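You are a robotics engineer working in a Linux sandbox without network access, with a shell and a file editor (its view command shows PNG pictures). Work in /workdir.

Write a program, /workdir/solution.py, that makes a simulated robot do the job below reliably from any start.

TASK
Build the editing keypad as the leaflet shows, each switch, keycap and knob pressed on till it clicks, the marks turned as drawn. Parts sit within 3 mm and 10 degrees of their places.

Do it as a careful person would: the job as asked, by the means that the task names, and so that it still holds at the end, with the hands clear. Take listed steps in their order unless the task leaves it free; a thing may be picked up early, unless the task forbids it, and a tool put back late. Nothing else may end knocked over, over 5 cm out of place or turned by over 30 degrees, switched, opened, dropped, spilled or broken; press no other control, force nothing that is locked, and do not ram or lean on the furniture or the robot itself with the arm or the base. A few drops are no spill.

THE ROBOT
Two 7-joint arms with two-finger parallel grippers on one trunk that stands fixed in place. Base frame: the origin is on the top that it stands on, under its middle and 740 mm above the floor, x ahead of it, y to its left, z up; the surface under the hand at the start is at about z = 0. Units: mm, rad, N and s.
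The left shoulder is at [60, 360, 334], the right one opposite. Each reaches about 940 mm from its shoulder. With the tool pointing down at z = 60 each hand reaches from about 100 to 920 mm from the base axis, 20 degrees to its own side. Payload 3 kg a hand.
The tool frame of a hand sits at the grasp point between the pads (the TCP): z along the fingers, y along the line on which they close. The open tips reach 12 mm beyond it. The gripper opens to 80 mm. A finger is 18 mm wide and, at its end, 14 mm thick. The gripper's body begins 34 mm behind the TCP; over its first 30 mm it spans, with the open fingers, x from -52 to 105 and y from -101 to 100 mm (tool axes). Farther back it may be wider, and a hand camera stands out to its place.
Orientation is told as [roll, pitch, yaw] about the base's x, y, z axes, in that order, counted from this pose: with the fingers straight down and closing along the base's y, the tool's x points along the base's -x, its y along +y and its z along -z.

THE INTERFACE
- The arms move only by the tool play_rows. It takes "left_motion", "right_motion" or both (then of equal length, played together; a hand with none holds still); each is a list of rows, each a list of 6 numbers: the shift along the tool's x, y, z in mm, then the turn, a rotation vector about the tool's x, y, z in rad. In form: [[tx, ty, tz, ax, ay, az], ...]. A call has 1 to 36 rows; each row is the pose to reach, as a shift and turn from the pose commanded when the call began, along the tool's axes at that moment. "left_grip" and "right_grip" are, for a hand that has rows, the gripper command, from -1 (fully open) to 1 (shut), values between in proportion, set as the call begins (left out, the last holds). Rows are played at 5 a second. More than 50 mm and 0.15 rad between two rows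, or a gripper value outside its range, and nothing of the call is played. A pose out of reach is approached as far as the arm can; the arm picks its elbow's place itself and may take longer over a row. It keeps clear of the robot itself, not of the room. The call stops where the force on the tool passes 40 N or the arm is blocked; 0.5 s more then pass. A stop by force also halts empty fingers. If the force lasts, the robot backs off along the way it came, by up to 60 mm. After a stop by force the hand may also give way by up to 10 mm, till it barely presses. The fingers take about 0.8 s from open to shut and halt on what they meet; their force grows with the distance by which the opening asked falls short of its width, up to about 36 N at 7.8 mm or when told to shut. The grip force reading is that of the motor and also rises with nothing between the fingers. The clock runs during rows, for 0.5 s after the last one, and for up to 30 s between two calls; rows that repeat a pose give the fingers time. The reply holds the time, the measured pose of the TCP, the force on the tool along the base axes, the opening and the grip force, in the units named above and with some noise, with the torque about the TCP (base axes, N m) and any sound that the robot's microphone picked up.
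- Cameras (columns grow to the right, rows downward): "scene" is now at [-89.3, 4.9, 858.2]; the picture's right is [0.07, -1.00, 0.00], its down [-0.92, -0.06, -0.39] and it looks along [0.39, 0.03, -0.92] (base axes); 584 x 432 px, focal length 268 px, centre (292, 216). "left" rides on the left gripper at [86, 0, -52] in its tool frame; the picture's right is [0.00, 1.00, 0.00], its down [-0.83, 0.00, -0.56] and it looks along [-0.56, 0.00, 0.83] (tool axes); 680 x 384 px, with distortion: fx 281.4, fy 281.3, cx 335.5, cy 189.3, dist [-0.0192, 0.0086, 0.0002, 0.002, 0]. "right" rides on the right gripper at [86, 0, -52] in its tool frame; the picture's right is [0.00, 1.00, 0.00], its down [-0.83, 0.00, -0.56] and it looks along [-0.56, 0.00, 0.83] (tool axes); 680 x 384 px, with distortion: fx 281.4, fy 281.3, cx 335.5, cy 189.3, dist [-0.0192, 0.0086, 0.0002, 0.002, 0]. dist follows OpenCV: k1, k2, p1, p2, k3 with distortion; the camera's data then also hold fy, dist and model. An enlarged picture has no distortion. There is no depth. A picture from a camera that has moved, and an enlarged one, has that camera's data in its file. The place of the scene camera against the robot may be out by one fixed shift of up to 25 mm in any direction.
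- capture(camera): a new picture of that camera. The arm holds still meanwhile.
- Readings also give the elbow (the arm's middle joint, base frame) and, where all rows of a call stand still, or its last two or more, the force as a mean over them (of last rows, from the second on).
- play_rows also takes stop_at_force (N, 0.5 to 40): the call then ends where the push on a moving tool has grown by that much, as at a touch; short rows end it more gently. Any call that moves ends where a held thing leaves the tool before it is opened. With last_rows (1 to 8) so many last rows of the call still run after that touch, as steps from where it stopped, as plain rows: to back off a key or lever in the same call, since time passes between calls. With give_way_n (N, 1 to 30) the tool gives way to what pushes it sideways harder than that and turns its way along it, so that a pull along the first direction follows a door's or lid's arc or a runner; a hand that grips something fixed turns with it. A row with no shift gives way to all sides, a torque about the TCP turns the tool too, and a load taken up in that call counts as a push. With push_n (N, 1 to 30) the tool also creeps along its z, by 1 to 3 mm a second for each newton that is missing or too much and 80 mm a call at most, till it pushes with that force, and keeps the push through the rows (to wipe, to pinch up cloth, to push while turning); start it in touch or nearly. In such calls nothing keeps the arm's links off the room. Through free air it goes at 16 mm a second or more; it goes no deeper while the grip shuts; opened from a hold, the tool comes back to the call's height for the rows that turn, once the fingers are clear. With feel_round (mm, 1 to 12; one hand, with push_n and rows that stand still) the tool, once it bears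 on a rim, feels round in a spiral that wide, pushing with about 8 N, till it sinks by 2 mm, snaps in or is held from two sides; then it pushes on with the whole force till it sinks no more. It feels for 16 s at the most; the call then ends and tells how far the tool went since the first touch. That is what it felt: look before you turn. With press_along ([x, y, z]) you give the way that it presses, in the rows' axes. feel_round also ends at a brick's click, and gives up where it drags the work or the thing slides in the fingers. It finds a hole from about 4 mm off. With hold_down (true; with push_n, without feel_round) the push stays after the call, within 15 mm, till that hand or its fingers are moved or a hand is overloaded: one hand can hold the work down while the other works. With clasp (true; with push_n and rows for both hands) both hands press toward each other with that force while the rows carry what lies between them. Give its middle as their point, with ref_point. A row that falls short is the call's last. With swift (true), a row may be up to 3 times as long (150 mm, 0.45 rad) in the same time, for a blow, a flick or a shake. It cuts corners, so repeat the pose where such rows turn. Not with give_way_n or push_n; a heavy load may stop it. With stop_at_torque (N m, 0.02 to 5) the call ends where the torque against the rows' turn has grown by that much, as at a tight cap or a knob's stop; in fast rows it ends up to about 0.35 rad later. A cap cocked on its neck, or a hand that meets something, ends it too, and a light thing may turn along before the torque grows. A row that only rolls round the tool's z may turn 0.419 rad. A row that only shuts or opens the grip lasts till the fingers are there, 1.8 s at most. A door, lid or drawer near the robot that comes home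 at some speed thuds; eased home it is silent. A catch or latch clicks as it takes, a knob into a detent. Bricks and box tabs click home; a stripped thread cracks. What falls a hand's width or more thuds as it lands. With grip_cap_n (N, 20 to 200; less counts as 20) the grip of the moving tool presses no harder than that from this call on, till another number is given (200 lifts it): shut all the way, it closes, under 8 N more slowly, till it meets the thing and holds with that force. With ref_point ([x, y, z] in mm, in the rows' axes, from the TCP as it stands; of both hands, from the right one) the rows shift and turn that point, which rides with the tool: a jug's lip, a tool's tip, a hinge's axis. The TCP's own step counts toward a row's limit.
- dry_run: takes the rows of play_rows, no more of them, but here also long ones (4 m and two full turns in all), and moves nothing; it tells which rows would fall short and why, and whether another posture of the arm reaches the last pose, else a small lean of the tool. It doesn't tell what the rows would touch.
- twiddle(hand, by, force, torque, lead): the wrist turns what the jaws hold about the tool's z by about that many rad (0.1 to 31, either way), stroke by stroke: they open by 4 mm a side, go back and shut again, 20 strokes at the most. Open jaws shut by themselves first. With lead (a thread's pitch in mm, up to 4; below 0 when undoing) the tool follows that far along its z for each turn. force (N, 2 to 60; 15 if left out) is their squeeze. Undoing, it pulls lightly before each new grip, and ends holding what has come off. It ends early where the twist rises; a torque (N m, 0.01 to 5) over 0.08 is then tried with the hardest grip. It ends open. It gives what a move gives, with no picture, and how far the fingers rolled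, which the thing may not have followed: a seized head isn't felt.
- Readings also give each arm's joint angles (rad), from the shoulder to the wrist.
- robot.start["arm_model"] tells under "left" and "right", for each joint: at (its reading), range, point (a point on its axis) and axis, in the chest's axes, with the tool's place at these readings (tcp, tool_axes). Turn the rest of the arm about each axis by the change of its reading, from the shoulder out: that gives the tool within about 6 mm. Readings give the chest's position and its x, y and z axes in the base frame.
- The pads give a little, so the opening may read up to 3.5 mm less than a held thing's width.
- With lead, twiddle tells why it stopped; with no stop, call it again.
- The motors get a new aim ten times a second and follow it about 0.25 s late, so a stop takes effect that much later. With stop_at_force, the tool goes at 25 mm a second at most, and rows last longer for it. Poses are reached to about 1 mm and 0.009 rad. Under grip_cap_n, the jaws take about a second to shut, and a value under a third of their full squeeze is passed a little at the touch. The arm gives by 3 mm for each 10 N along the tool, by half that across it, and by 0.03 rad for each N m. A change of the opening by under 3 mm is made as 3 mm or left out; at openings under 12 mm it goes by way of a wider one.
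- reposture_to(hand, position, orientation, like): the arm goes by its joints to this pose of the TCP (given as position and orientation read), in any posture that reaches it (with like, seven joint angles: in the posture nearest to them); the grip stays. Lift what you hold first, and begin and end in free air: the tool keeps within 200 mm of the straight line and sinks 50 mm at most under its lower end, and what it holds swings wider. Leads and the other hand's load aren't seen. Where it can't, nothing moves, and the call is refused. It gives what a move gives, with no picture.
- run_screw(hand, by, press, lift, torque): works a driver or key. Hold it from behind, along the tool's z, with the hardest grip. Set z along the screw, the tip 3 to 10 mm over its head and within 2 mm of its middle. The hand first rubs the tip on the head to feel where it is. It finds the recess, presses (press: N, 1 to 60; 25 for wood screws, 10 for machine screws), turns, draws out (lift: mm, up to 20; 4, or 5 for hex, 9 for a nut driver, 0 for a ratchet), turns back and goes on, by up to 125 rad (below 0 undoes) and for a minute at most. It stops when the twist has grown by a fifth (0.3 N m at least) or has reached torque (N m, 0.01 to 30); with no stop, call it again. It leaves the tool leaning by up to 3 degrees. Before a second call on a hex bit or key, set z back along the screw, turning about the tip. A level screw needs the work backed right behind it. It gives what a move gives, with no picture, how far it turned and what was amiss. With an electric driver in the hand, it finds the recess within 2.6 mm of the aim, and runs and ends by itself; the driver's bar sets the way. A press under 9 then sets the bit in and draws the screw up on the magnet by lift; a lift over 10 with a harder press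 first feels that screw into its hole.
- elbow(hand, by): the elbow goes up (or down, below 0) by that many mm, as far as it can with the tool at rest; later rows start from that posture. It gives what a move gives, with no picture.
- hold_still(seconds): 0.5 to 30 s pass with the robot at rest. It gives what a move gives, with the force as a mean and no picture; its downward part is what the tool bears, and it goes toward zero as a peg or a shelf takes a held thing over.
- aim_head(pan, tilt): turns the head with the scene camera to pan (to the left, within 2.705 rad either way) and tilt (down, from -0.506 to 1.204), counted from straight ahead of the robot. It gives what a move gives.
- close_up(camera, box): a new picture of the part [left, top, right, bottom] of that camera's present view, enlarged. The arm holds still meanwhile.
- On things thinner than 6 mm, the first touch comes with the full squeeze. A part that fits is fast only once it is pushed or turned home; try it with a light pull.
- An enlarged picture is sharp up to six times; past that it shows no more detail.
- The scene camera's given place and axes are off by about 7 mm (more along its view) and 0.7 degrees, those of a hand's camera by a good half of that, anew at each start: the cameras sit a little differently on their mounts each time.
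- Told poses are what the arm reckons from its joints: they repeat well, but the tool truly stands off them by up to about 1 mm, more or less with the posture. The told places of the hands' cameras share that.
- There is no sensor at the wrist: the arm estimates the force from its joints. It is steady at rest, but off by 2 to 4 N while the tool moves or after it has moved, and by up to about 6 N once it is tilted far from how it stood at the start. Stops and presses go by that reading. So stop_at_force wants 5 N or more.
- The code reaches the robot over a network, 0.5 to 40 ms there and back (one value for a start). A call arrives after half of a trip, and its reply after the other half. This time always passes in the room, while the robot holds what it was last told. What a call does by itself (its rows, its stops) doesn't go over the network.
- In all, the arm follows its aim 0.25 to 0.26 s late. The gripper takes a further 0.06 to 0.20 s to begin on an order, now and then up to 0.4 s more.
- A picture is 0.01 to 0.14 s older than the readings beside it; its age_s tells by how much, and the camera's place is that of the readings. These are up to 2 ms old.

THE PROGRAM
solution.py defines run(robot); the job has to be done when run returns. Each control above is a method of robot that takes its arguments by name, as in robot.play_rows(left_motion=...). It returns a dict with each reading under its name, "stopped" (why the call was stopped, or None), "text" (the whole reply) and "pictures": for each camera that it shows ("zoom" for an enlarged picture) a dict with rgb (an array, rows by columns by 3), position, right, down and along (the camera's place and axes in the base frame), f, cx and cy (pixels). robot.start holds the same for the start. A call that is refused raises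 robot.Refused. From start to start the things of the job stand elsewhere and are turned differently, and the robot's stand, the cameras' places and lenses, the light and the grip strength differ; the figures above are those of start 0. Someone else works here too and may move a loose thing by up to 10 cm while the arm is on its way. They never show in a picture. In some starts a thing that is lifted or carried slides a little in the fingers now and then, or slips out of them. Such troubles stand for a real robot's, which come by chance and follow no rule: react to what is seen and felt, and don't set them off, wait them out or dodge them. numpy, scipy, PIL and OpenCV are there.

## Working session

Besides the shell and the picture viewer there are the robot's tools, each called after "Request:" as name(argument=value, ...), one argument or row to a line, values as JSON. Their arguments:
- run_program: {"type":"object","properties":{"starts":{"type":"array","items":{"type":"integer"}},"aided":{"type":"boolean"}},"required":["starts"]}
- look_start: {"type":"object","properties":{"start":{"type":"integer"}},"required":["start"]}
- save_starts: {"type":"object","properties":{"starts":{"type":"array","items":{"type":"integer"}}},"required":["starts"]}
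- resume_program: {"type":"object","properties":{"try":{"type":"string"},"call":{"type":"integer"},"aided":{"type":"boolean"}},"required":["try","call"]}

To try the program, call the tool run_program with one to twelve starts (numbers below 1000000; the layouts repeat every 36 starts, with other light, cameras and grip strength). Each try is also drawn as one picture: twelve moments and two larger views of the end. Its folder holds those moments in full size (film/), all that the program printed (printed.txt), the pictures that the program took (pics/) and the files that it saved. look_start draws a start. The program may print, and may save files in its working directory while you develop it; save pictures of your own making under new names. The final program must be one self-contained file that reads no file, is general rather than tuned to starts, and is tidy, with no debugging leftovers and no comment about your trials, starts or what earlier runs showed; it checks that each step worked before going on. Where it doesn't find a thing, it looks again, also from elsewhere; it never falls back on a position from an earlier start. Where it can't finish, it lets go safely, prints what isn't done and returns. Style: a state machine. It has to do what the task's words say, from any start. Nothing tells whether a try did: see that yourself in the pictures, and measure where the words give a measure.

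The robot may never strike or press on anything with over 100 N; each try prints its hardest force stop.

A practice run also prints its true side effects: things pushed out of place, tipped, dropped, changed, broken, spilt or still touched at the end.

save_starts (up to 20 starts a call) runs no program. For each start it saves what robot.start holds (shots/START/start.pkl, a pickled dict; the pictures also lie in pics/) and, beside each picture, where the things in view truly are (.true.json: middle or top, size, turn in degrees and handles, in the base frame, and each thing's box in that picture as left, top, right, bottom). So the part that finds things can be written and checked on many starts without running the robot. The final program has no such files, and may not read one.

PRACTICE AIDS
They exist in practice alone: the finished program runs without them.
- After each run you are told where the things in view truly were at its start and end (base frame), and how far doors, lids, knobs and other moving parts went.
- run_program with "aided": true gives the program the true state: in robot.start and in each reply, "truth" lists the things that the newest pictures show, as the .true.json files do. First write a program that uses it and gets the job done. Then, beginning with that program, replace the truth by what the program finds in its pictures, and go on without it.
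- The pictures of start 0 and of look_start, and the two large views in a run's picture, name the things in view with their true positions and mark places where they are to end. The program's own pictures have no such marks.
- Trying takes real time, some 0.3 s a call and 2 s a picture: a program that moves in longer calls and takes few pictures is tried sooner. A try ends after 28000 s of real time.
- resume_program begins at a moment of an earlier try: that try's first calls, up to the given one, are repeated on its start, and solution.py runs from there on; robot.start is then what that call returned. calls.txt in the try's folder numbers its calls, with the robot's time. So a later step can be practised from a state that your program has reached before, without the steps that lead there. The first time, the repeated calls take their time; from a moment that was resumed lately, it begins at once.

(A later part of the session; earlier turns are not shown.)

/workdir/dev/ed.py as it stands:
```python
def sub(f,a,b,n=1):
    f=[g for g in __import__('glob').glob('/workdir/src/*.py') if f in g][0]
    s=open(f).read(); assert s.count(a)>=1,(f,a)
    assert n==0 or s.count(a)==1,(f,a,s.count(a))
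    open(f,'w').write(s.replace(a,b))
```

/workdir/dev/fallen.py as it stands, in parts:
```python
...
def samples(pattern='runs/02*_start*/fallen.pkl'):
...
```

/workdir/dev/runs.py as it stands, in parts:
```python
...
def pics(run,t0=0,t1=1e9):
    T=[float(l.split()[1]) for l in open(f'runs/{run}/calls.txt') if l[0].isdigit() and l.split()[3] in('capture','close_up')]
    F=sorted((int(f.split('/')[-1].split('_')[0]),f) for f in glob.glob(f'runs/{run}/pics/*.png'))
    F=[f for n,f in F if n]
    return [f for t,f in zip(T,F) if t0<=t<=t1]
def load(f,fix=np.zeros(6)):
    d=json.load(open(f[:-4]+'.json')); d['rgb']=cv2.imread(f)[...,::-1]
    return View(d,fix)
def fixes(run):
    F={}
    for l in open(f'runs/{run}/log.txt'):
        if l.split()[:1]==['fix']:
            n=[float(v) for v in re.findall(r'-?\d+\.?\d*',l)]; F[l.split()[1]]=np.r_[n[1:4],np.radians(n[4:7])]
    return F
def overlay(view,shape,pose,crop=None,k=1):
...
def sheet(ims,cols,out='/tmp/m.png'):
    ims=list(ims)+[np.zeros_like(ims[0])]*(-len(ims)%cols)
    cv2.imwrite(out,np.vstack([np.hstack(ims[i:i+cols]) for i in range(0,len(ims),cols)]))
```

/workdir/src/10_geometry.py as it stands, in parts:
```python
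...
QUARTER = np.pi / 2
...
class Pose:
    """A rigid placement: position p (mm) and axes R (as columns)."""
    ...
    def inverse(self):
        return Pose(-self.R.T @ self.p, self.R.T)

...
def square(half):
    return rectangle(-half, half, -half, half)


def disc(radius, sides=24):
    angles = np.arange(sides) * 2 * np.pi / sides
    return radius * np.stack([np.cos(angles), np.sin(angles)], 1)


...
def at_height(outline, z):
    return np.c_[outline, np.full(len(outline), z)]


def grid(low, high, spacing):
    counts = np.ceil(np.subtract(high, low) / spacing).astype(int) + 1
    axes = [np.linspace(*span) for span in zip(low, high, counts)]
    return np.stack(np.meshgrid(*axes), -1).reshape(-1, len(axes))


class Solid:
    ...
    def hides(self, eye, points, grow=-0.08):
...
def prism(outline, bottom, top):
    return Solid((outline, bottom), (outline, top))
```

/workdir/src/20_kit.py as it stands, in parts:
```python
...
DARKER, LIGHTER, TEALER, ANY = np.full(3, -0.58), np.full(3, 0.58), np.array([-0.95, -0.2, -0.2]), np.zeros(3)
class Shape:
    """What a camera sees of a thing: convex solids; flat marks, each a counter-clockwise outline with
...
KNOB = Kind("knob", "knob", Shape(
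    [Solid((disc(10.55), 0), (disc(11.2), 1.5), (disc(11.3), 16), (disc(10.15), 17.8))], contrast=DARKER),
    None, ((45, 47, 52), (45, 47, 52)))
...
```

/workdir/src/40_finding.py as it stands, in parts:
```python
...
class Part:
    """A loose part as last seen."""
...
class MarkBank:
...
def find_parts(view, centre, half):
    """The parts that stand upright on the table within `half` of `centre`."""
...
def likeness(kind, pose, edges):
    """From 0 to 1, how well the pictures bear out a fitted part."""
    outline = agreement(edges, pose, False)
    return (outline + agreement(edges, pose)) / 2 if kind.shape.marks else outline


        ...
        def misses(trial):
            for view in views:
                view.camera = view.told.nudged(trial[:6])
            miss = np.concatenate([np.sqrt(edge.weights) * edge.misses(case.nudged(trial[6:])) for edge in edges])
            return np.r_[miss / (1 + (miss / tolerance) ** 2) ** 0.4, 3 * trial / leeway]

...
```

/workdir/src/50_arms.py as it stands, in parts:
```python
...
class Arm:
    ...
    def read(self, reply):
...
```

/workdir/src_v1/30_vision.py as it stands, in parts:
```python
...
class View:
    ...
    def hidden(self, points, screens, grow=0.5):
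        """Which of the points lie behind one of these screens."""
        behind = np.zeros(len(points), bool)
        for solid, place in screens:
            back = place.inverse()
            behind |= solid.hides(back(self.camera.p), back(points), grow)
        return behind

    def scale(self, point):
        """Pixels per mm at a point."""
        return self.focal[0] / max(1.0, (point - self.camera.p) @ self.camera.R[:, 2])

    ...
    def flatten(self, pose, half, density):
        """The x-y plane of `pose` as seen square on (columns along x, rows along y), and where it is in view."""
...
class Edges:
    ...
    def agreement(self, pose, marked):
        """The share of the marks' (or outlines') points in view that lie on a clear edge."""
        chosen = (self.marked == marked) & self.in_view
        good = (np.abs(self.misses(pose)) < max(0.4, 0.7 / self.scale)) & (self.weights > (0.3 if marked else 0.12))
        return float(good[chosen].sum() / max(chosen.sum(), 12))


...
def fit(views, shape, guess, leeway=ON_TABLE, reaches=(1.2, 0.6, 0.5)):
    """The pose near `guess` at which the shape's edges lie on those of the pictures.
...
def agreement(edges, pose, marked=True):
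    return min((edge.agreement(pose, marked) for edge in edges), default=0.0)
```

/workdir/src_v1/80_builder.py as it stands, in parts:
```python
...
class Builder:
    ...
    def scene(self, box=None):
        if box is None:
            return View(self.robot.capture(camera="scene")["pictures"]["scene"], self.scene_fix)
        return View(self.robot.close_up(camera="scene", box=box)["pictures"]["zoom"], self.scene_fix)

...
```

```bash
cd /workdir && cat dev/x_drag.py; grep -h "scene\|  fix" runs/019*/log.txt | cut -c1-150; grep -h -B1 -A1 "home" runs/022_start12/log.txt | head -30
```

```text
def run(robot):
    b = Builder(robot)
    b.clear_view(); b.find_case(); bench = b.bench
    b.use(b.arms[1]); arm = b.arm
    if not arm.calibrated: b.calibrate_hand()
    for depth, d in ((3, (25, -25, 0.0)), (5, (25, -25, 0.3)), (5, (0, 0, -0.3)), (7, (-20, 20, -0.2)), (None, (20, -20, 0.3)), (None, (0, 0, -0.3))):
        c0 = bench.case
        if depth: ats = [stance(c0((0, -1, PLATE_Z + TIPS)), c0.yaw + s * QUARTER) for s in (1, -1)]
        else: ats = [stance(c0((67.25, -1, PLATE_Z + TIPS + 4)), c0.yaw + s * np.pi) for s in (0, 1)]
        at = min(ats, key=lambda at: abs(arm.twist(at)))
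        if not b.go(raised(at, 30)): print("no way"); continue
        arm.move(raised(at, 6), rest=1, opening=70)
        c1 = Pose.flat(c0.p[0] + d[0], c0.p[1] + d[1], 0, c0.yaw + d[2]); P = c1 @ c0.inverse() @ pose_of(at)
        if depth: arm.move(raised(at, -depth), step=1, rest=1)
        else: arm.move(at); arm.move(at, rest=3, opening=0)
        f0 = arm.force; end = stance((*P.p[:2], arm.at[2]), arm.at[3] + d[2])
        arm.move(*np.linspace(arm.at, end, 12), rest=2)
        f = arm.force; w = arm.width; arm.move(arm.at, rest=2, opening=70); arm.move(at_level(arm.at, CARRY + 20), rest=1)
        bench.case = c1; b.measure_case(arm.look())
        print("drag", depth, w, f0, f, "miss", bench.case.p - c1.p, round(np.degrees(wrap(bench.case.yaw - c1.yaw)), 1))
    fix left 6 [0.06 2.58 1.42] [-0.06  0.24 -0.11] [335.87 164.9    0.26] -165.20 0.03
    scene [-11.03   3.92  -0.45] [-0.13 -0.28 -0.47] False leaflet [507.71 114.09   0.  ] -1.92
    fix right 6 [-0.59 -1.56 -4.77] [ 0.11  0.03 -0.1 ] [331.94 165.79  -0.  ] -165.57 0.02
    fix right 6 [-2.78 -0.31  0.52] [-0.42  0.29 -0.1 ] [169.48 -67.1    0.62] -126.92 0.04
    scene [ -2.4   17.17 -13.81] [-0.3 -0.1 -0.4] False leaflet [492.29   0.76   0.  ] 1.47
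    fix left 6 [1.05 2.03 2.86] [ 0.1  -0.1  -0.11] [166.83 -72.67   0.34] -128.44 0.02
    fix left 6 [ 2.73  2.75 -1.53] [-0.21 -0.18 -0.27] [279.77  90.26   0.39] -90.18 0.01
    scene [  6.02 -11.76   2.85] [ 0.21  0.2  -0.08] False leaflet [495.54   6.01  -0.  ] -0.41
    fix right 6 [0.12 0.54 4.03] [ 0.   -0.37 -0.08] [281.1   91.32  -0.22] -89.66 0.01
    fix right 6 [ 1.42 -0.91  2.19] [-0.26  0.2   0.33] [188.72 -76.86  -0.17] 88.15 0.01
    scene [-5.4  16.29  2.48] [-0.09 -0.14 -0.18] False leaflet [511.94  28.86   0.  ] -0.32
    fix left 6 [ 0.73  0.81 -5.2 ] [-0.07 -0.19  0.29] [187.47 -80.09   0.02] 87.50 0.00
    fix left 6 [-0.04  1.68 -7.  ] [-0.08 -0.21  0.1 ] [329.84 151.61   1.12] 85.88 0.01
    scene [  9.07   8.21 -14.39] [-0.16  0.08 -0.34] False leaflet [513.47 181.35   0.  ] 0.94
    fix right 6 [-0.95 -0.85  1.37] [ 0.08  0.32 -0.38] [326.95 154.44  -0.21] 84.15 0.00
    fix left 6 [-0.52 -0.27  0.76] [0.   0.13 0.1 ] [298.77  58.62   0.07] 169.53 0.01
    scene [-12.54 -10.84  -7.8 ] [ 0.43 -0.01  0.53] False leaflet [495.87 154.75   0.  ] 3.08
    fix left 6 [-0.51 -1.11  0.6 ] [-0.29 -0.04  0.29] [298.2  185.3   -0.49] -92.65 0.01
    scene [  4.65 -12.84   2.88] [ 0.27  0.17 -0.13] False leaflet [496.63 224.9   -0.  ] 1.87
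    fix right 6 [0.52 0.22 2.46] [-0.34 -0.11 -0.12] [295.26 196.79   0.09] -91.90 0.01
    fix right 5 [ 0.57 -1.89  5.57] [-0.   -0.12  0.26] [219.84 -44.78  -0.26] 161.77 0.02
    scene [-8.55  8.71 -4.44] [-0.36 -0.29  0.14] False leaflet [478.79  18.32   0.  ] 4.19
    fix left 6 [-1.36  1.49  1.72] [-0.13 -0.15  0.2 ] [215.24 -46.7   -0.38] 161.38 0.04
    fix left 6 [ 1.6  -2.21 -1.33] [ 0.08 -0.34  0.18] [280.5  189.68   0.24] -90.17 0.02
    scene [-8.85 -0.32  2.14] [-0.06 -0.14  0.49] False leaflet [501.23 159.26   0.  ] 2.20
    fix right 6 [-1.    2.62 -0.01] [-0.23 -0.04  0.27] [280.48 190.97   0.21] -90.14 0.03
    fix left 5 [1.03 0.04 3.62] [-0.26 -0.06  0.32] [229.62 258.38   0.43] -111.94 0.03
    scene [-1.14 11.5  -7.44] [-0.28 -0.01 -0.4 ] False leaflet [510.9  191.04   0.  ] 0.99
    fix right 6 [ 3.55 -0.52 -0.43] [ 0.09  0.22 -0.32] [229.67 258.34   0.31] -112.06 0.03
    fix right 6 [-0.85 -0.7   0.32] [ 0.3  -0.21 -0.19] [185.97 -74.04  -0.74] -22.46 0.03
    scene [ 1.71 -2.63 -6.63] [-0.14 -0.22 -0.69] False leaflet [504.42  69.42   0.  ] -1.20
    fix left 6 [ 4.64 -0.43  0.98] [-0.14 -0.49 -0.1 ] [186.76 -77.4    0.5 ] -22.47 0.03
    fix left 6 [1.09 0.44 1.84] [0.25 0.24 0.32] [290.93  54.24   0.09] -96.26 0.02
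    scene [  5.51 -13.6    0.67] [ 0.08  0.04 -0.34] False leaflet [515.53  40.75  -0.  ] 0.74
    fix right 6 [-0.02 -0.11  0.64] [ 0.21 -0.21 -0.32] [293.81  59.77   0.19] -94.68 0.02
```

```bash
cd /workdir && for s in 0 5; do python dev/brief.py runs/019_start$s | cut -c1-150; done; cat dev/data.py | head -40
```

```text
 <clear_view> <find_case> <survey>
44 x0 l swit(395,64,0.0)>s1 v0.96 z-0.0 w13.1 h0.0/0.65/1.1 c(-0.1,-0.4) T5.37* a(-0.1,0.1)
72 x0 l swit(372,290,0.0)>s2 v0.98 z0.1 w13.1 h-0.4/0.98/0.4 c(0.1,0.1) T4.06 P5.26* a(0.8,-0.9)
94 x0 l swit(412,303,0.0)>s3 v0.95 z-0.0 w13.1 h-0.5/1.00/0.4 c(0.1,0.9) T2.41 P5.71* a(0.7,-0.8)
116 x2 l swit(265,43,0.0)>s4 v0.97 z0.2 w13.1 h0.2/0.99/1.0 c(0.0,-0.1) T1.82 P5.22* a(0.8,-0.1)
138 x2 l swit(409,19,0.0)>s5 v0.99 z-0.2 w13.1 h-0.8/0.98/0.6 c(-0.1,-0.4) T1.56 F5.46* a(1.0,-1.0)
161 x2 l swit(220,35,0.0)>s6 v1.00 z-0.1 w13.1 h-0.7/1.00/0.5 c(0.6,-0.2) T4.33 P5.83* a(1.0,-0.6)
184 x8 r swit(106,127,0.0)>s7 v0.97 z0.1 w13.1 h0.5/0.57/1.3 c(-0.2,0.3) T-0.48 F4.42* a(1.0,1.0)
235 x2 r swit(232,273,0.0)>s8 v0.99 z0.1 w13.1 h-1.5/1.00/0.9 c(0.1,-0.2) T3.65 P5.15* a(0.3,0.4)
269 x0 l swit(112,42,-0.3)>None GONE
283 x0 l swit(150,82,0.0)>s9 v0.99 z0.2 w13.1 h-0.1/1.00/0.8 c(-0.3,-0.1) T4.10 P5.40* a(0.4,-0.2)
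315 x0 l yell(361,-43,0.0)>yellow v1.00 z0.1 w17.1 h-0.5/1.00/-0.4 c(0.1,0.0) T3.03 P4.53* a(0.7,-0.3)
340 x0 l blac(382,-90,0.0)>black v0.97 z-0.1 w17.1 h-0.3/1.00/-0.4 c(-0.0,-0.1) T2.66 P4.46* a(1.2,-0.3)
361 x2 l red(329,54,0.0)>red v1.00 z-0.0 w17.1 h-0.5/1.00/-0.4 c(0.6,0.4) T3.27 P4.57* a(0.4,-0.4)
382 x2 l pink(173,44,0.0)>pink v0.99 z-0.0 w17.1 h-0.2/1.00/-0.3 c(0.3,0.1) T3.92* a(0.3,-0.3)
401 x2 l blue(292,-78,0.0)>blue v0.98 z-0.3 w17.1 h-0.7/1.00/-0.7 c(0.1,0.3) T2.80 P4.70* a(1.2,-0.8)
423 x0 l whit(191,116,0.0)>white v1.00 z0.1 w17.1 h-0.6/1.00/-0.4 c(-0.6,0.1) T2.23 P2.73 F4.13* a(1.0,-0.3)
458 x0 l purp(259,-15,0.0)>purple v1.00 z-0.1 w17.1 h-1.4/0.99/-0.8 c(0.1,-0.0) T1.58 F5.48* a(0.1,0.4)
489 x0 l oran(168,-95,0.0)>orange v0.99 z-0.1 w17.1 h-0.6/1.00/-0.7 c(0.1,0.3) T3.26 P4.76* a(0.8,-0.3)
510 x2 r gree(154,-238,0.8)>None
522 x0 l gree(151,-242,-0.5)>None v0.99 z-0.2 w16.9
554 x0 l gree(351,-162,0.0)>green v1.00 z0.1 w17.1 h-1.2/0.98/-0.5 c(0.8,0.2) T2.56 P4.66* a(0.7,-0.1)
579 x0 l knob(383,362,0.0)>knob 1 GONE
581 x0 l knob(232,-182,0.0)>knob 1 v0.77 z0.2 w21.1 h-0.4/1.00/-0.4 <put_aside>
604 x0 l knob(290,31,0.0)>knob 2 v0.99 !! z0.2 w21.1 h-0.7/1.00/-0.5 <put_aside>
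626 x0 l knob(382,362,0.0)>knob 1 v0.99 z-0.0 w20.7 h-0.8/1.00/-0.1 c(0.1,0.4) T1.94 P13.54* a(-1.9,0.5) <search>
662 x0 l knob(290,29,0.0)>knob 2 GONE
668 x0 l knob(291,29,0.0)>knob 2 GONE
670 x0 l knob(291,29,0.0)>knob 2 v0.84 z-0.0 w20.7 h-0.8/1.00/-0.3 <put_aside> <search>
699 x0 l knob(290,30,0.0)>knob 2 GONE
704 x0 l knob(290,30,0.0)>knob 2 v0.37 <back_off>
710 x0 l knob(290,30,0.0)>knob 2 GONE
711 x0 l knob(290,30,0.0)>knob 2 v0.91 z-0.2 w21.3 h-0.1/0.98/-0.1 c(-0.4,0.2) T0.53 F15.73* a(-1.4,-0.0) <finish>
 <clear_view> <find_case> <survey>
43 x7 r swit(360,122,0.0)>s1 v0.96 z-0.4 w13.2 h-1.4/1.00/-0.0 c(-0.1,-0.5) T1.35 F5.55* a(1.0,0.2)
76 x0 r swit(310,125,0.0)>s2 v0.98 z-0.1 w13.2 h-0.8/0.97/1.1 c(-0.4,0.6) T4.05 P5.05* a(0.7,0.1)
98 x0 r swit(235,223,0.0)>s3 v0.95 z-0.3 w13.2 h-0.8/0.95/0.7 c(0.5,-0.2) T1.00 F4.80* a(0.8,0.5)
122 x0 r swit(287,276,0.0)>s4 v0.99 z-0.3 w13.2 h-0.2/0.95/0.9 c(-0.0,-0.0) T0.71 F4.61* a(2.3,2.3)
151 x0 r swit(382,-10,0.0)>s5 v0.97 z-0.2 w13.2 h-1.0/1.00/0.5 c(-0.3,-0.0) T0.97 F5.07* a(-0.4,0.6)
175 x2 r swit(252,66,0.0)>s6 GONE
178 x0 r swit(199,92,0.0)>s6 v1.00 z-0.2 w13.2 h-0.1/1.00/1.0 c(-0.0,-0.1) T0.99 F4.99* a(0.5,0.1)
201 x2 r swit(381,221,0.0)>s7 v0.99 z-0.5 w13.2 h-0.2/1.00/1.0 c(-0.2,-0.0) T0.62 F4.82* a(0.4,-0.3)
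224 x2 r swit(273,333,0.0)>s8 v0.97 z-0.4 w13.2 h-0.9/0.96/0.6 c(-1.0,-0.1) T4.73* a(0.1,-0.2)
248 x14 l swit(132,230,0.8)>None v0.92 z-0.3 w0.0 <back_off>
293 x0 r swit(131,236,-0.5)>None
309 x12 r swit(133,246,-0.5)>None v0.96 z-0.3 w14.3
354 x0 r swit(340,140,0.0)>s9 v0.94 z-0.2 w13.2 h0.3/0.53/1.6 <put_aside>
377 x0 r swit(369,-101,0.0)>s9 v0.94 z-0.2 w13.2 h-2.1/1.00/0.9 <put_aside>
401 x0 r swit(371,-100,0.0)>s9 v0.98 z-0.2 w13.2 h-0.2/0.98/1.1 c(-0.7,0.7) T4.39* a(0.1,-0.3)
421 x0 r blac(237,-178,0.0)>black v0.96 z0.2 w17.1 h-1.9/1.00/-0.4 <put_aside>
442 x0 r gree(355,-230,0.0)>green v0.96 !! z-0.2 w17.1 h-0.8/1.00/-0.3 c(-0.3,-0.3) T0.83 F4.23* a(-1.2,1.4)
472 x0 r blac(371,-99,0.0)>black v0.93 z-0.3 w17.1 h-1.7/1.00/-0.2 <put_aside>
491 x0 r red(330,-167,0.0)>red v1.00 z0.0 w17.1 h-1.1/1.00/-0.0 c(0.3,-0.3) T0.78 F3.88* a(-0.9,1.3)
511 x0 r blue(372,42,0.0)>blue v0.98 z-0.5 w17.1 h-1.1/1.00/-0.1 c(0.3,0.1) T0.97 F4.17* a(1.3,0.3)
535 x0 r pink(418,-301,0.0)>pink v1.00 z-0.2 w17.1 h-1.8/1.00/-0.2 <put_aside>
556 x0 r blac(369,-100,0.0)>black v0.92 z-0.1 w17.1 h-1.3/1.00/0.1 c(-0.3,0.6) T3.02 P4.02* a(-0.8,0.4)
576 x4 r pink(349,40,0.0)>pink v1.00 z-0.2 w17.1 h-2.0/1.00/-0.3 <put_aside>
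595 x0 r pink(349,30,0.0)>pink v1.00 z-0.1 w17.1 h-1.5/1.00/-0.2 c(-0.4,0.2) T2.75 P3.95* a(0.2,-0.1)
619 x0 r oran(255,111,0.0)>orange v1.00 z-0.3 w17.1 h-0.4/1.00/-0.1 c(0.3,-0.1) T2.16 P4.06* a(0.1,-0.3)
640 x4 l yell(272,-328,0.0)>yellow v1.00 z-1.2 w17.1 h-0.9/1.00/-0.3 c(-0.1,-0.4) T2.37 P3.97* a(0.6,0.1)
676 x10 r purp(132,-222,0.8)>None v0.99 z-0.3 w16.8
704 x0 r purp(380,-231,0.0)>purple v0.99 z-0.2 w17.1 h0.1/1.00/-0.1 c(0.3,0.5) T2.95 P3.85* a(-1.0,0.9)
734 x2 l whit(178,-258,-0.3)>None v1.00 z-0.9 w16.8
768 x0 l whit(379,-232,0.0)>white v0.99 z-1.3 w17.1 h-0.3/1.00/-0.3 c(0.7,0.5) T2.72 P4.02* a(0.2,0.0)
790 x0 l knob(313,83,0.0)>knob 2 v0.90 z-0.8 w20.7 h-0.4/1.00/0.1 c(-0.6,0.1) T1.94 P12.24* a(0.5,0.1)
813 x0 r knob(211,339,-0.3)>None v0.87 z-0.2 w21.0
846 x0 r knob(352,162,0.0)>knob 1 v0.96 z-0.2 w21.0 h-1.2/1.00/0.2 c(0.3,-0.2) T2.32 P12.32* a(-2.3,1.7) <finish>
import pickle,glob,numpy as np,sys
sys.path.insert(0,'dev')
exec(''.join(open(f).read() for f in sorted(glob.glob('src/*.py'))))
np.set_printoptions(precision=2,suppress=True,linewidth=170)
def survey(s):
    D=pickle.load(open(glob.glob(f'runs/01[123]_start{s}/survey.pkl')[0],'rb'))
    V=[View(list(o['pictures'].values())[0]) for o in D]
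    T={}
    import json
    for t in [t for o in D for t in o['truth']]+[t for f in glob.glob(f'shots/{s}/pics/*.true.json') for t in json.load(open(f))['things']]:
        T[(t['name'],tuple(t['centre']))]=t
    return V,list(T.values())
```

```bash
cd /workdir && cat > /tmp/k.py <<'E'
exec(open('dev/runs.py').read())
run='019_start0'; F=fixes(run); ims=[]
for t0,t1,c in ((579,581,(383,362)),(662,668,(290,29)),(668,670,(290,29)),(699,704,(290,30)),(710,711.5,(290,30))):
    f=pics(run,t0,t1)[0]; v=load(f,F['left']); c=np.r_[c,0.]
    P=find_parts(v,c,(45,45))
    pose,e=fit([v],KNOB.shape,Pose(c),reaches=(4,2.5,1.2,.6))
    print(f[-14:],[(p.kind.name,p.pose.p,round(p.score,2)) for p in P],pose.p,likeness(KNOB,pose,e))
    ims.append(overlay(v,KNOB.shape,pose,crop=35))
sheet(ims,5)
E
python /tmp/k.py
```

```text
s/669_zoom.png [] [383. 362.   0.] 0.0
s/761_zoom.png [('knob', array([290.44,  29.43,   0.  ]), 0.75)] [290.48  29.54   0.  ] 0.7556818181818182
s/767_zoom.png [('knob', array([290.84,  29.11,   0.  ]), 0.62)] [290.85  29.11   0.  ] 0.9770114942528736Traceback (most recent call last):
  File "/tmp/k.py", line 4, in <module>
    f=pics(run,t0,t1)[0]; v=load(f,F['left']); c=np.r_[c,0.]
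      ~~~~~~~~~~~~~~~^^^
IndexError: list index out of range
```

View /tmp/m.png

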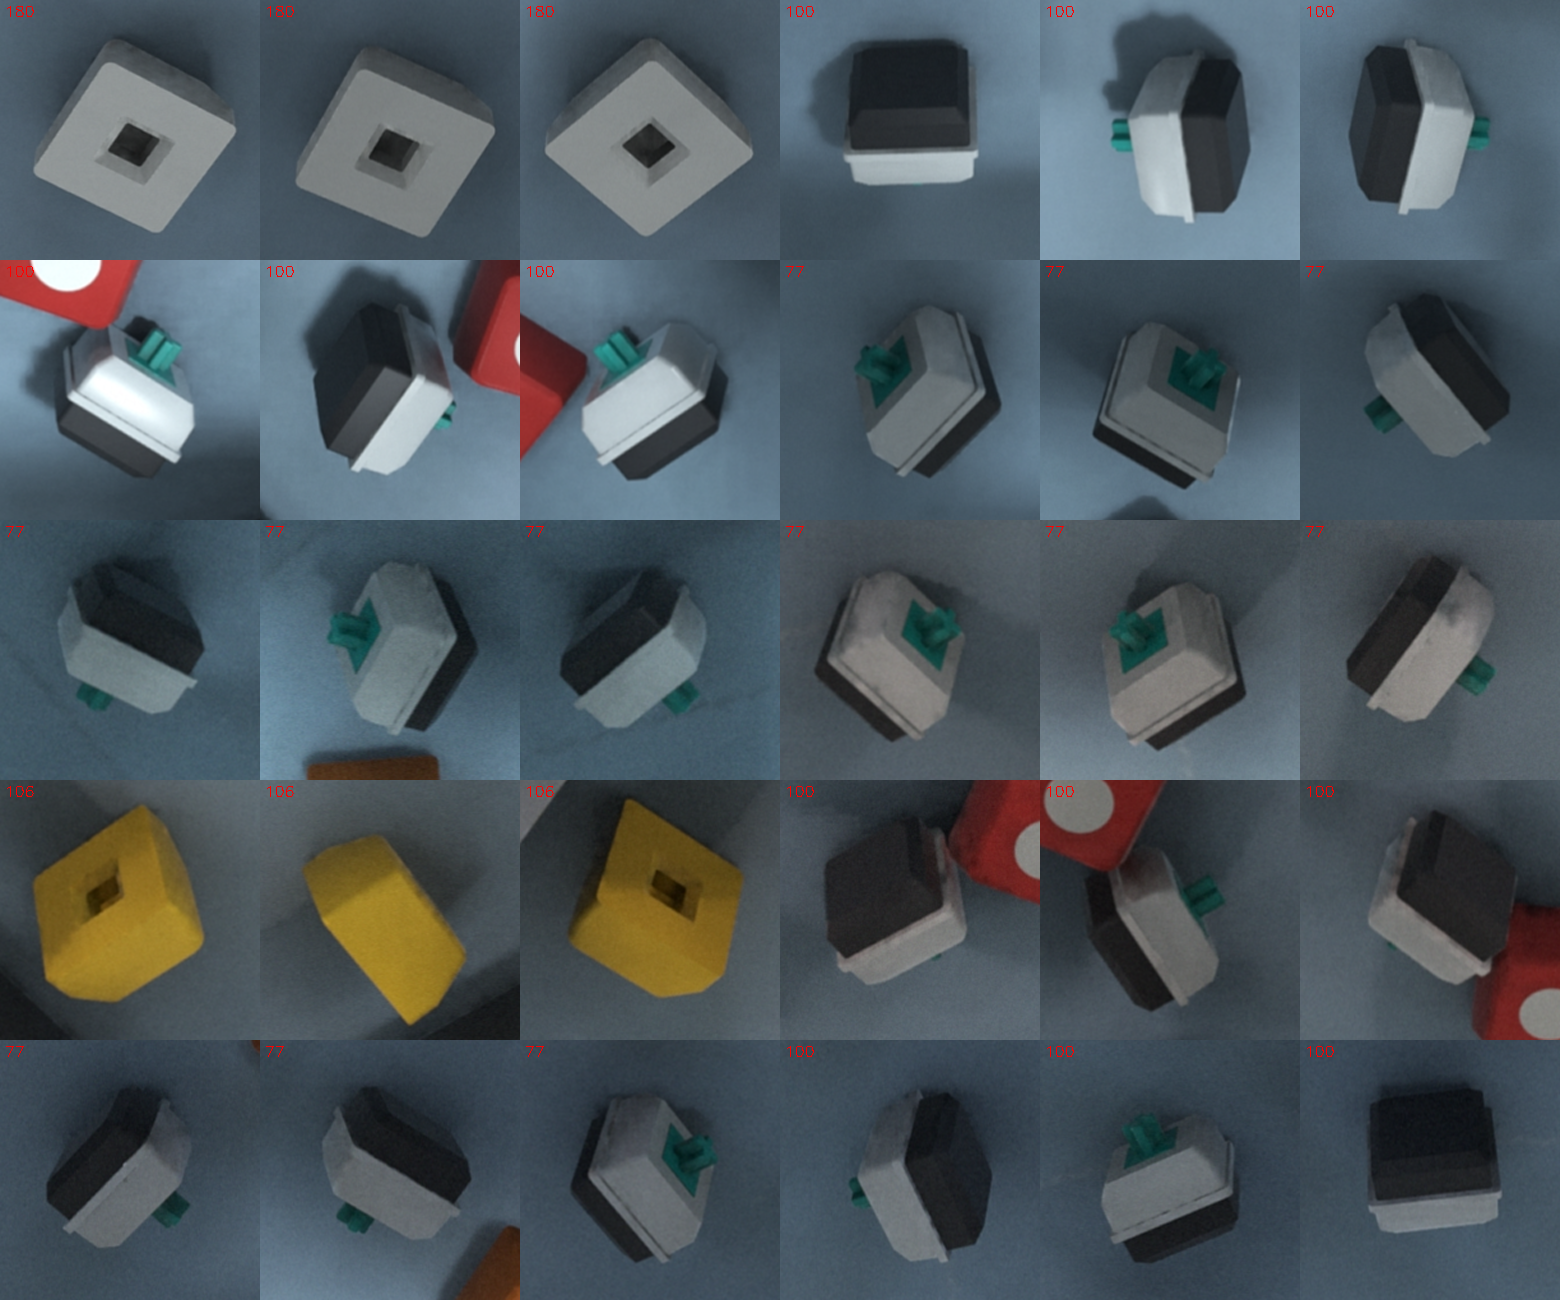

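```bash
cd /workdir && cat > /tmp/k.py <<'E'
exec(open('dev/runs.py').read())
run='019_start0'; F=fixes(run); ims=[]
for t0,t1,c in ((577,583,(383,362)),(662,668,(290,29)),(668,670,(290,29)),(699,706,(290,30)),(709,711.5,(290,30))):
  for f in pics(run,t0,t1)[:1]:
    v=load(f,F['left']); c=np.r_[c,0.]
    P=find_parts(v,c,(45,45))
    pose,e=fit([v],KNOB.shape,Pose(c),reaches=(4,2.5,1.2,.6))
    print(f[-14:],[(p.kind.name,p.pose.p,round(p.score,2)) for p in P],pose.p,likeness(KNOB,pose,e))
    ims.append(cv2.resize(overlay(v,KNOB.shape,pose),(453,256)))
sheet(ims,3)
E
python /tmp/k.py
```

```text
s/669_zoom.png [] [383. 362.   0.] 0.0
s/761_zoom.png [('knob', array([290.44,  29.43,   0.  ]), 0.75)] [290.48  29.54   0.  ] 0.7556818181818182
s/767_zoom.png [('knob', array([290.84,  29.11,   0.  ]), 0.62)] [290.85  29.11   0.  ] 0.9770114942528736
s/809_zoom.png [] [290.    29.64   0.  ] 0.040229885057471264
s/823_zoom.png [('knob', array([289.96,  29.55,   0.  ]), 0.99)] [289.92  29.62   0.  ] 0.005747126436781609
```

View /tmp/m.png

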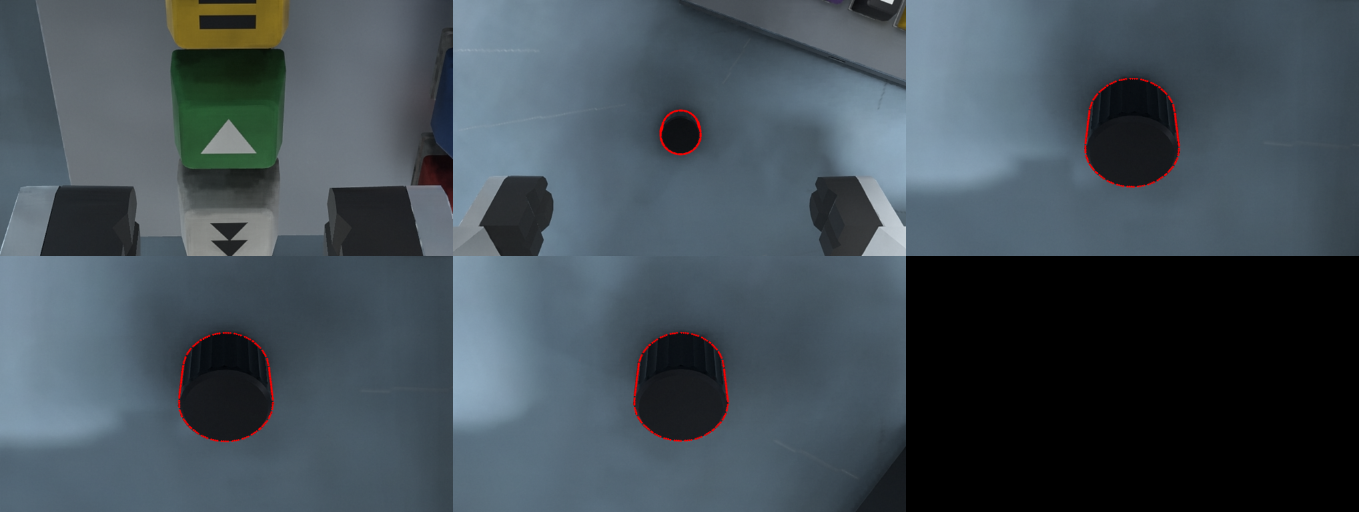

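```bash
cd /workdir && cat > /tmp/k.py <<'E'
exec(open('dev/runs.py').read())
run='019_start0'; F=fixes(run); ims=[]
for t0,t1,c in ((668,670,(290,29)),(699,706,(290,30)),(709,711.5,(290,30))):
  for f in pics(run,t0,t1)[:1]:
    v=load(f,F['left']); c=np.r_[c,0.]
    pose,e=fit([v],KNOB.shape,Pose(c),reaches=(4,2.5,1.2,.6))
    e=e[0]; m=e.misses(pose); print(v.scale(c),np.percentile(m,[5,25,50,75,95]),np.percentile(e.weights,[5,25,50,75,95]))
    for lo,hi in((-1,.5),(.5,2),(2,15),(15,17),(17,18)):
        k=(e.points[:,2]>lo)&(e.points[:,2]<=hi); print(lo,hi,k.sum(),np.median(m[k]).round(2) if k.any() else '',end=' | ')
    print()
    ims.append(overlay(v,KNOB.shape,pose,crop=18,k=2))
sheet(ims,3)
E
python /tmp/k.py; grep -h -i knob shots/0/pics/*scene.true.json | head -3; python - <<'E'
import json,glob
for t in json.load(open(glob.glob('/workdir/shots/0/pics/*scene.true.json')[0]))['things']:
    if 'knob' in t['name']: print(t)
E
```

```text
5.704543040281724 [-0.11  0.03  0.12  0.21  0.32] [0.5 0.5 0.5 0.5 0.5]
-1 0.5 22 0.02 | 0.5 2 34 0.07 | 2 15 52 0.22 | 15 17 36 0.16 | 17 18 30 0.06 | 
5.703844441810216 [0.4  0.64 0.72 0.95 1.28] [0.5 0.5 0.5 0.5 0.5]
-1 0.5 26 0.75 | 0.5 2 29 0.86 | 2 15 52 0.65 | 15 17 41 0.98 | 17 18 26 0.67 | 
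5.674957729261379 [0.59 0.83 0.91 1.18 1.61] [0.5 0.5 0.5 0.5 0.5]
-1 0.5 26 1.02 | 0.5 2 29 1.1 | 2 15 52 0.86 | 15 17 41 1.2 | 17 18 26 0.89 | 
{"time_s": 0.0, "things": [{"name": "keypad case", "centre": [335.0, 165.0, 19.0], "size": [190.0, 105.0, 38.0], "yaw": -165.0, "tilt": 0, "foot_top_z": [0.0, 38.0], "box": [242, 167, 279, 221]}, {"name": "green keycap", "centre": [151.0, -242.0, 5.0], "size": [18.0, 18.0, 10.0], "yaw": -49.0, "tilt": 0, "foot_top_z": [0.0, 11.0], "box": [372, 250, 380, 257]}, {"name": "red keycap", "centre": [329.0, 53.0, 5.0], "size": [18.0, 18.0, 10.0], "yaw": 46.0, "tilt": 0, "foot_top_z": [0.0, 11.0], "box": [288, 195, 295, 202]}, {"name": "orange keycap", "centre": [167.0, -96.0, 5.0], "size": [18.0, 18.0, 10.0], "yaw": 144.0, "tilt": 0, "foot_top_z": [0.0, 11.0], "box": [328, 242, 336, 249]}, {"name": "knurled knob", "centre": [382.0, 362.0, 9.0], "size": [22.0, 22.0, 18.0], "yaw": -111.0, "tilt": 0, "foot_top_z": [0.0, 18.0], "box": [204, 175, 211, 182]}, {"name": "knurled knob", "centre": [232.0, -184.0, 9.0], "size": [22.0, 22.0, 18.0], "yaw": 130.0, "tilt": 0, "foot_top_z": [0.0, 18.0], "box": [355, 225, 363, 232]}, {"name": "leaflet", "centre": [601.0, 106.0, 133.0], "size": [420.0, 193.0, 265.0], "yaw": -92.0, "tilt": 0, "foot_top_z": [0.0, 265.0], "box": [218, 65, 351, 161]}]}
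{'name': 'knurled knob', 'centre': [382.0, 362.0, 9.0], 'size': [22.0, 22.0, 18.0], 'yaw': -111.0, 'tilt': 0, 'foot_top_z': [0.0, 18.0], 'box': [204, 175, 211, 182]}
{'name': 'knurled knob', 'centre': [232.0, -184.0, 9.0], 'size': [22.0, 22.0, 18.0], 'yaw': 130.0, 'tilt': 0, 'foot_top_z': [0.0, 18.0], 'box': [355, 225, 363, 232]}
```

```bash
cd /workdir && python - <<'E'
import sys; sys.path.insert(0,'dev')
from ed import sub
sub('20_','''    only hide what lies behind them."""

    def __init__(self, solids=(), marks=(), covers=(), spacing=0.5, contrast=ANY):
        self.solids, self.marks, self.covers = list(solids), list(marks), list(covers)
        self.spacing, self.contrast = spacing, contrast
''','''    only hide what lies behind them. A shape that is `turned` looks the same from all round its z axis."""

    def __init__(self, solids=(), marks=(), covers=(), spacing=0.5, contrast=ANY, turned=False):
        self.solids, self.marks, self.covers = list(solids), list(marks), list(covers)
        self.spacing, self.contrast, self.turned = spacing, contrast, turned
''')
sub('20_','contrast=DARKER),\n    None','contrast=DARKER, turned=True),\n    None')
sub('30_','''    pose, step = guess, np.zeros(6)
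''','''    pose, step, leeway = guess, np.zeros(6), np.r_[leeway[:5], 1e-5 if shape.turned else leeway[5]]
''')
E
python /tmp/k.py
```

```text
5.704543040281724 [-0.12  0.01  0.09  0.19  0.3 ] [0.5 0.5 0.5 0.5 0.5]
-1 0.5 22 0.01 | 0.5 2 34 0.05 | 2 15 52 0.22 | 15 17 36 0.15 | 17 18 30 0.02 | 
5.703844441810216 [-0.09  0.02  0.12  0.21  0.35] [0.5 0.5 0.5 0.5 0.5]
-1 0.5 26 0.01 | 0.5 2 29 0.05 | 2 15 52 0.22 | 15 17 41 0.16 | 17 18 26 0.02 | 
5.674957729261379 [-0.1   0.03  0.12  0.23  0.28] [0.5 0.5 0.5 0.5 0.5]
-1 0.5 26 0.03 | 0.5 2 29 0.06 | 2 15 52 0.24 | 15 17 36 0.13 | 17 18 30 0.07 | 
```

```bash
cd /workdir && python - <<'E'
import sys; sys.path.insert(0,'dev')
from ed import sub
sub('20_','(disc(11.2), 1.5), (disc(11.3), 16), (disc(10.15), 17.8)','(disc(11.1), 1.5), (disc(11.1), 16), (disc(10.15), 17.8)')
sub('30_','''        behind = np.zeros(len(points), bool)
        for solid, place in screens:
            back = place.inverse()
            behind |= solid.hides(back(self.camera.p), back(points), grow)
        return behind
''','''        behind, rays = np.zeros(len(points), bool), points - self.camera.p
        rays /= np.linalg.norm(rays, axis=1, keepdims=True)
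        for solid, place in screens:
            back, toward = place.inverse(), place(solid.middle) - self.camera.p
            near = toward @ toward - (rays @ toward) ** 2 < (solid.radius + 2 * grow) ** 2
            if near.any():
                behind[near] |= solid.hides(back(self.camera.p), back(points[near]), grow)
        return behind
''')
E
cat > src/45_fallen.py <<'E'


# ---------------------------------------------------------------- finding fallen parts

def edge_field(image):
    """For each pixel, how clear an edge it lies on, and that times the cosine and sine of twice the edge's angle."""
    logs = cv2.GaussianBlur(np.log(image + 20), (0, 0), 0.8)
    dx, dy = (cv2.Sobel(logs, -1, *way, scale=0.125) for way in ((1, 0), (0, 1)))
    field = np.stack([dx * dx + dy * dy, dx * dx - dy * dy, 2 * dx * dy], -1).sum(2)
    return field / (field[..., :1] + 0.045 ** 2)


def plane_points(pose, shape, density):
    """Where the pixels of a flattened picture lie."""
    rows, columns = np.indices(shape[:2]).reshape(2, -1)
    return pose(np.c_[columns - (shape[1] - 1) / 2, rows - (shape[0] - 1) / 2, 0 * rows] / density)


def find_oddities(view, centre, half, known, slack):
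    """(strength, point on the table) wherever the view shows edges of all directions close together
    that the known (solid, pose) pairs, grown by `slack` mm, don't account for."""
    density, plane = 1.2, Pose((*centre[:2], 0))
    image, seen = view.flatten(plane, half, density)
    points = plane_points(plane, seen.shape, density)
    free = seen & ~view.hidden(points, known + view.screens, slack).reshape(seen.shape)
    field = cv2.GaussianBlur(edge_field(image) * free[..., None], (0, 0), 7 * density)
    strength = field[..., 0] - np.hypot(field[..., 1], field[..., 2])
    peaks = (strength == cv2.dilate(strength, np.ones((31, 31)))) & (strength > 0.04)
    return list(zip(strength[peaks], points[peaks.ravel()]))


def attitudes(turned):
    """Rotations that cover, to about 10 degrees, all the ways in which a part can lie."""
    heights = np.linspace(1, -1, 160)
    spins = [0] if turned else np.arange(6) * QUARTER / 6
    return [Rotation.from_euler("ZYZ", (2.4 * k, np.arccos(z), spin)).as_matrix()
            for k, z in enumerate(heights) for spin in spins]


class Silhouettes:
    """Scores, in one view, the outlines of a shape at many small shifts from a point."""

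    DENSITY, SPAN, HALF = 1.5, 18, 42

    def __init__(self, view, point, shifts):
        ray = point - view.camera.p
        self.distance = np.linalg.norm(ray)
        across = np.cross(view.camera.R[:, 1], ray)
        across /= np.linalg.norm(across)
        self.plane = Pose(point, np.c_[across, np.cross(ray, across) / self.distance, ray / self.distance])
        image, seen = view.flatten(self.plane, self.HALF / self.DENSITY, self.DENSITY)
        field = edge_field(image)[..., 1:] * seen[..., None]
        self.windows = np.lib.stride_tricks.sliding_window_view(field, (2 * self.SPAN + 1,) * 2, (0, 1))
        self.moves = np.clip(np.round(self.project(shifts)).astype(int) + self.SPAN, 0, 2 * self.SPAN)

    def project(self, offsets):
        local = offsets @ self.plane.R
        return self.DENSITY * local[:, :2] / (1 + local[:, 2:] / self.distance)

    def scores(self, clouds):
        """For each shift, how well the outlines of these clouds of points (counted from the point) lie on edges."""
        total, length = 0.0, 0.0
        for cloud in clouds:
            hull = cv2.convexHull(self.project(cloud).astype(np.float32))[:, 0] @ (1, 1j)
            hull = np.r_[hull, hull[0]]
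            run = np.r_[0, np.cumsum(np.abs(np.diff(hull)))]
            outline = np.interp(np.linspace(0, run[-1], int(run[-1] / 3) + 2), run, hull)
            sides, middles = np.diff(outline), (outline[1:] + outline[:-1]) / 2
            doubled = -sides ** 2 / np.abs(sides)
            columns, rows = np.round([middles.real, middles.imag]).astype(int) + self.HALF - self.SPAN
            total += np.tensordot(np.c_[doubled.real, doubled.imag].astype(np.float32), self.windows[rows, columns])
            length += run[-1]
        return total[self.moves[:, 1], self.moves[:, 0]] / length


def find_fallen(views, point, kind):
    """The part of this kind near a point, however it lies, that best fits several close views."""
    shape, shifts = kind.blank, grid((-9, -9, -9), (9, 9, 9), 1)
    judges, guesses = [Silhouettes(view, point, shifts) for view in views], []
    for axes in attitudes(shape.turned):
        clouds = [(solid.points - kind.middle) @ axes.T for solid in shape.solids]
        scores = sum(judge.scores(clouds) for judge in judges)
        guesses.append((scores.max(), Pose(point + shifts[scores.argmax()] - axes @ kind.middle, axes)))
    parts = []
    for _, guess in sorted(guesses, key=lambda guess: -guess[0])[:16]:
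        pose, edges = fit(views, shape, guess, np.array([3, 3, 3, 0.3, 0.3, 0.3]), (1.8, 1.2, 0.8, 0.5))
        parts.append(Part(kind, pose, np.mean([edge.support(pose) for edge in edges] or [0])))
    log("      fits", [round(p.score, 2) for p in parts])  #DBG
    return max(parts, key=lambda part: part.score)
E
python - <<'E'
import sys; sys.path.insert(0,'/workdir/dev')
from ed import sub
sub('30_','''    def agreement(self, pose, marked):
        """The share of the marks' (or outlines') points in view that lie on a clear edge."""
        chosen = (self.marked == marked) & self.in_view
        good = (np.abs(self.misses(pose)) < max(0.4, 0.7 / self.scale)) & (self.weights > (0.3 if marked else 0.12))
        return float(good[chosen].sum() / max(chosen.sum(), 12))
''','''    def support(self, pose, chosen=True):
        """The share of the chosen points in view that lie on a clear edge."""
        chosen = chosen & self.in_view
        good = np.abs(self.misses(pose)) < max(0.4, 0.7 / self.scale)
        good &= self.weights > np.where(self.marked, 0.3, 0.12)
        return float(good[chosen].sum() / max(chosen.sum(), 12))
''')
sub('30_','''edge.agreement(pose, marked) for edge in edges''','''edge.support(pose, edge.marked == marked) for edge in edges''')
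sub('40_','np.median([edge.agreement(poses[0], True) for edge in edges])','np.median([agreement([edge], poses[0]) for edge in edges])')
sub('40_','round(edge.agreement(poses[0], True), 2)','round(agreement([edge], poses[0]), 2)')
sub('20_','''        self.body = prism(''','''        self.blank = shape if group == "switch" else Shape(shape.solids, [UNDERSIDES[group]], turned=shape.turned)
        self.body = prism(''')
sub('20_','''WHITE, INK =''','''UNDERSIDES = {"keycap": (at_height(square(2.2)[::-1], 0), DARKER), "knob": (at_height(disc(3.2, 12)[::-1], 0), DARKER)}
WHITE, INK =''')
E
cat > dev/eval_fallen.py <<'E'
exec(open('dev/fallen.py').read().split("if __name__")[0])
import time
def log(*a): print(*a)
ims=[]; rng=np.random.default_rng(0)
for s in samples():
    if s['truth']['tilt']>5 or s['c'][2]>15:
        V=s['views'][1:]; t=time.time()
        p=find_fallen(V,s['c']+rng.uniform(-4,4,3),s['K'])
        print(s['run'],s['kind'],len(V),'tilt',s['truth']['tilt'],round(np.degrees(np.arccos(p.pose.R[2,2]))),'score',round(p.score,2),'bottom',round(p.bottom,1),p.middle-s['c'],round(time.time()-t,1))
        ims+=[cv2.resize(overlay(v,p.kind.blank,p.pose,crop=18),(200,200)) for v in (V*3)[:2]]
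sheet(ims,8)
E
python dev/eval_fallen.py
```

```text
      fits [np.float64(0.92), np.float64(0.91), np.float64(0.93), np.float64(0.6), np.float64(0.67), np.float64(0.64), np.float64(0.58), np.float64(0.64), np.float64(0.64), np.float64(0.93), np.float64(0.65), np.float64(0.78), np.float64(0.56), np.float64(0.71), np.float64(0.55), np.float64(0.49)]
020_start14 white keycap 3 tilt 180 177 score 0.93 bottom -0.7 [-0.5   0.07 -0.16] 1.2
      fits [np.float64(0.94), np.float64(0.94), np.float64(0.44), np.float64(0.94), np.float64(0.94), np.float64(0.94), np.float64(0.94), np.float64(0.94), np.float64(0.42), np.float64(0.94), np.float64(0.94), np.float64(0.44), np.float64(0.44), np.float64(0.44), np.float64(0.94), np.float64(0.7)]
020_start4 switch 3 tilt 100 100 score 0.94 bottom 0.1 [-0.85 -0.35  0.59] 2.3
      fits [np.float64(0.9), np.float64(0.88), np.float64(0.9), np.float64(0.54), np.float64(0.89), np.float64(0.48), np.float64(0.53), np.float64(0.9), np.float64(0.9), np.float64(0.8), np.float64(0.56), np.float64(0.43), np.float64(0.57), np.float64(0.55), np.float64(0.45), np.float64(0.43)]
020_start4 switch 3 tilt 100 100 score 0.9 bottom 0.2 [-0.37 -0.3   0.64] 2.3
      fits [np.float64(0.93), np.float64(0.54), np.float64(0.93), np.float64(0.93), np.float64(0.93), np.float64(0.51), np.float64(0.52), np.float64(0.93), np.float64(0.93), np.float64(0.6), np.float64(0.53), np.float64(0.62), np.float64(0.37), np.float64(0.51), np.float64(0.52), np.float64(0.92)]
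020_start4 switch 3 tilt 77 76 score 0.93 bottom 0.1 [-1.07  0.34  0.42] 2.2
      fits [np.float64(0.91), np.float64(0.91), np.float64(0.66), np.float64(0.91), np.float64(0.63), np.float64(0.68), np.float64(0.68), np.float64(0.91), np.float64(0.66), np.float64(0.62), np.float64(0.67), np.float64(0.53), np.float64(0.91), np.float64(0.91), np.float64(0.64), np.float64(0.91)]
020_start6 switch 3 tilt 77 76 score 0.91 bottom 0.3 [ 0.5  -1.06  0.56] 2.3
      fits [np.float64(0.96), np.float64(0.96), np.float64(0.96), np.float64(0.96), np.float64(0.96), np.float64(0.76), np.float64(0.6), np.float64(0.96), np.float64(0.96), np.float64(0.6), np.float64(0.68), np.float64(0.64), np.float64(0.66), np.float64(0.63), np.float64(0.59), np.float64(0.96)]
020_start8 switch 3 tilt 77 76 score 0.96 bottom 0.6 [-1.16 -0.04  0.87] 2.3
      fits [np.float64(0.66), np.float64(0.92), np.float64(0.91), np.float64(0.91), np.float64(0.65), np.float64(0.91), np.float64(0.62), np.float64(0.55), np.float64(0.6), np.float64(0.54), np.float64(0.65), np.float64(0.5), np.float64(0.62), np.float64(0.46), np.float64(0.57), np.float64(0.92)]
020_start8 yellow keycap 3 tilt 106 106 score 0.92 bottom 0.3 [-0.6  -0.35  0.87] 1.2
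      fits [np.float64(0.94), np.float64(0.94), np.float64(0.94), np.float64(0.94), np.float64(0.94), np.float64(0.94), np.float64(0.94), np.float64(0.58), np.float64(0.93), np.float64(0.57), np.float64(0.94), np.float64(0.83), np.float64(0.5), np.float64(0.45), np.float64(0.48), np.float64(0.66)]
020_start8 switch 3 tilt 100 100 score 0.94 bottom 0.7 [-1.33  0.22  1.14] 2.2
      fits [np.float64(0.92), np.float64(0.92), np.float64(0.92), np.float64(0.74), np.float64(0.65), np.float64(0.64), np.float64(0.71), np.float64(0.59), np.float64(0.73), np.float64(0.51), np.float64(0.68), np.float64(0.92), np.float64(0.92), np.float64(0.92), np.float64(0.76), np.float64(0.91)]
020_start9 switch 3 tilt 77 76 score 0.92 bottom 0.4 [0.34 0.49 0.62] 2.1
      fits [np.float64(0.82), np.float64(0.67), np.float64(0.82), np.float64(0.7), np.float64(0.71), np.float64(0.67), np.float64(0.65), np.float64(0.73), np.float64(0.62), np.float64(0.59), np.float64(0.82), np.float64(0.57), np.float64(0.64), np.float64(0.46), np.float64(0.82), np.float64(0.68)]
020_start9 switch 3 tilt 0 1 score 0.82 bottom 24.1 [-0.76  0.87  0.05] 2.2
      fits [np.float64(0.94), np.float64(0.92), np.float64(0.94), np.float64(0.94), np.float64(0.77), np.float64(0.49), np.float64(0.65), np.float64(0.6), np.float64(0.58), np.float64(0.71), np.float64(0.92), np.float64(0.94), np.float64(0.53), np.float64(0.55), np.float64(0.94), np.float64(0.45)]
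020_start9 switch 3 tilt 100 102 score 0.94 bottom 0.5 [0.08 0.63 1.01] 2.3
```

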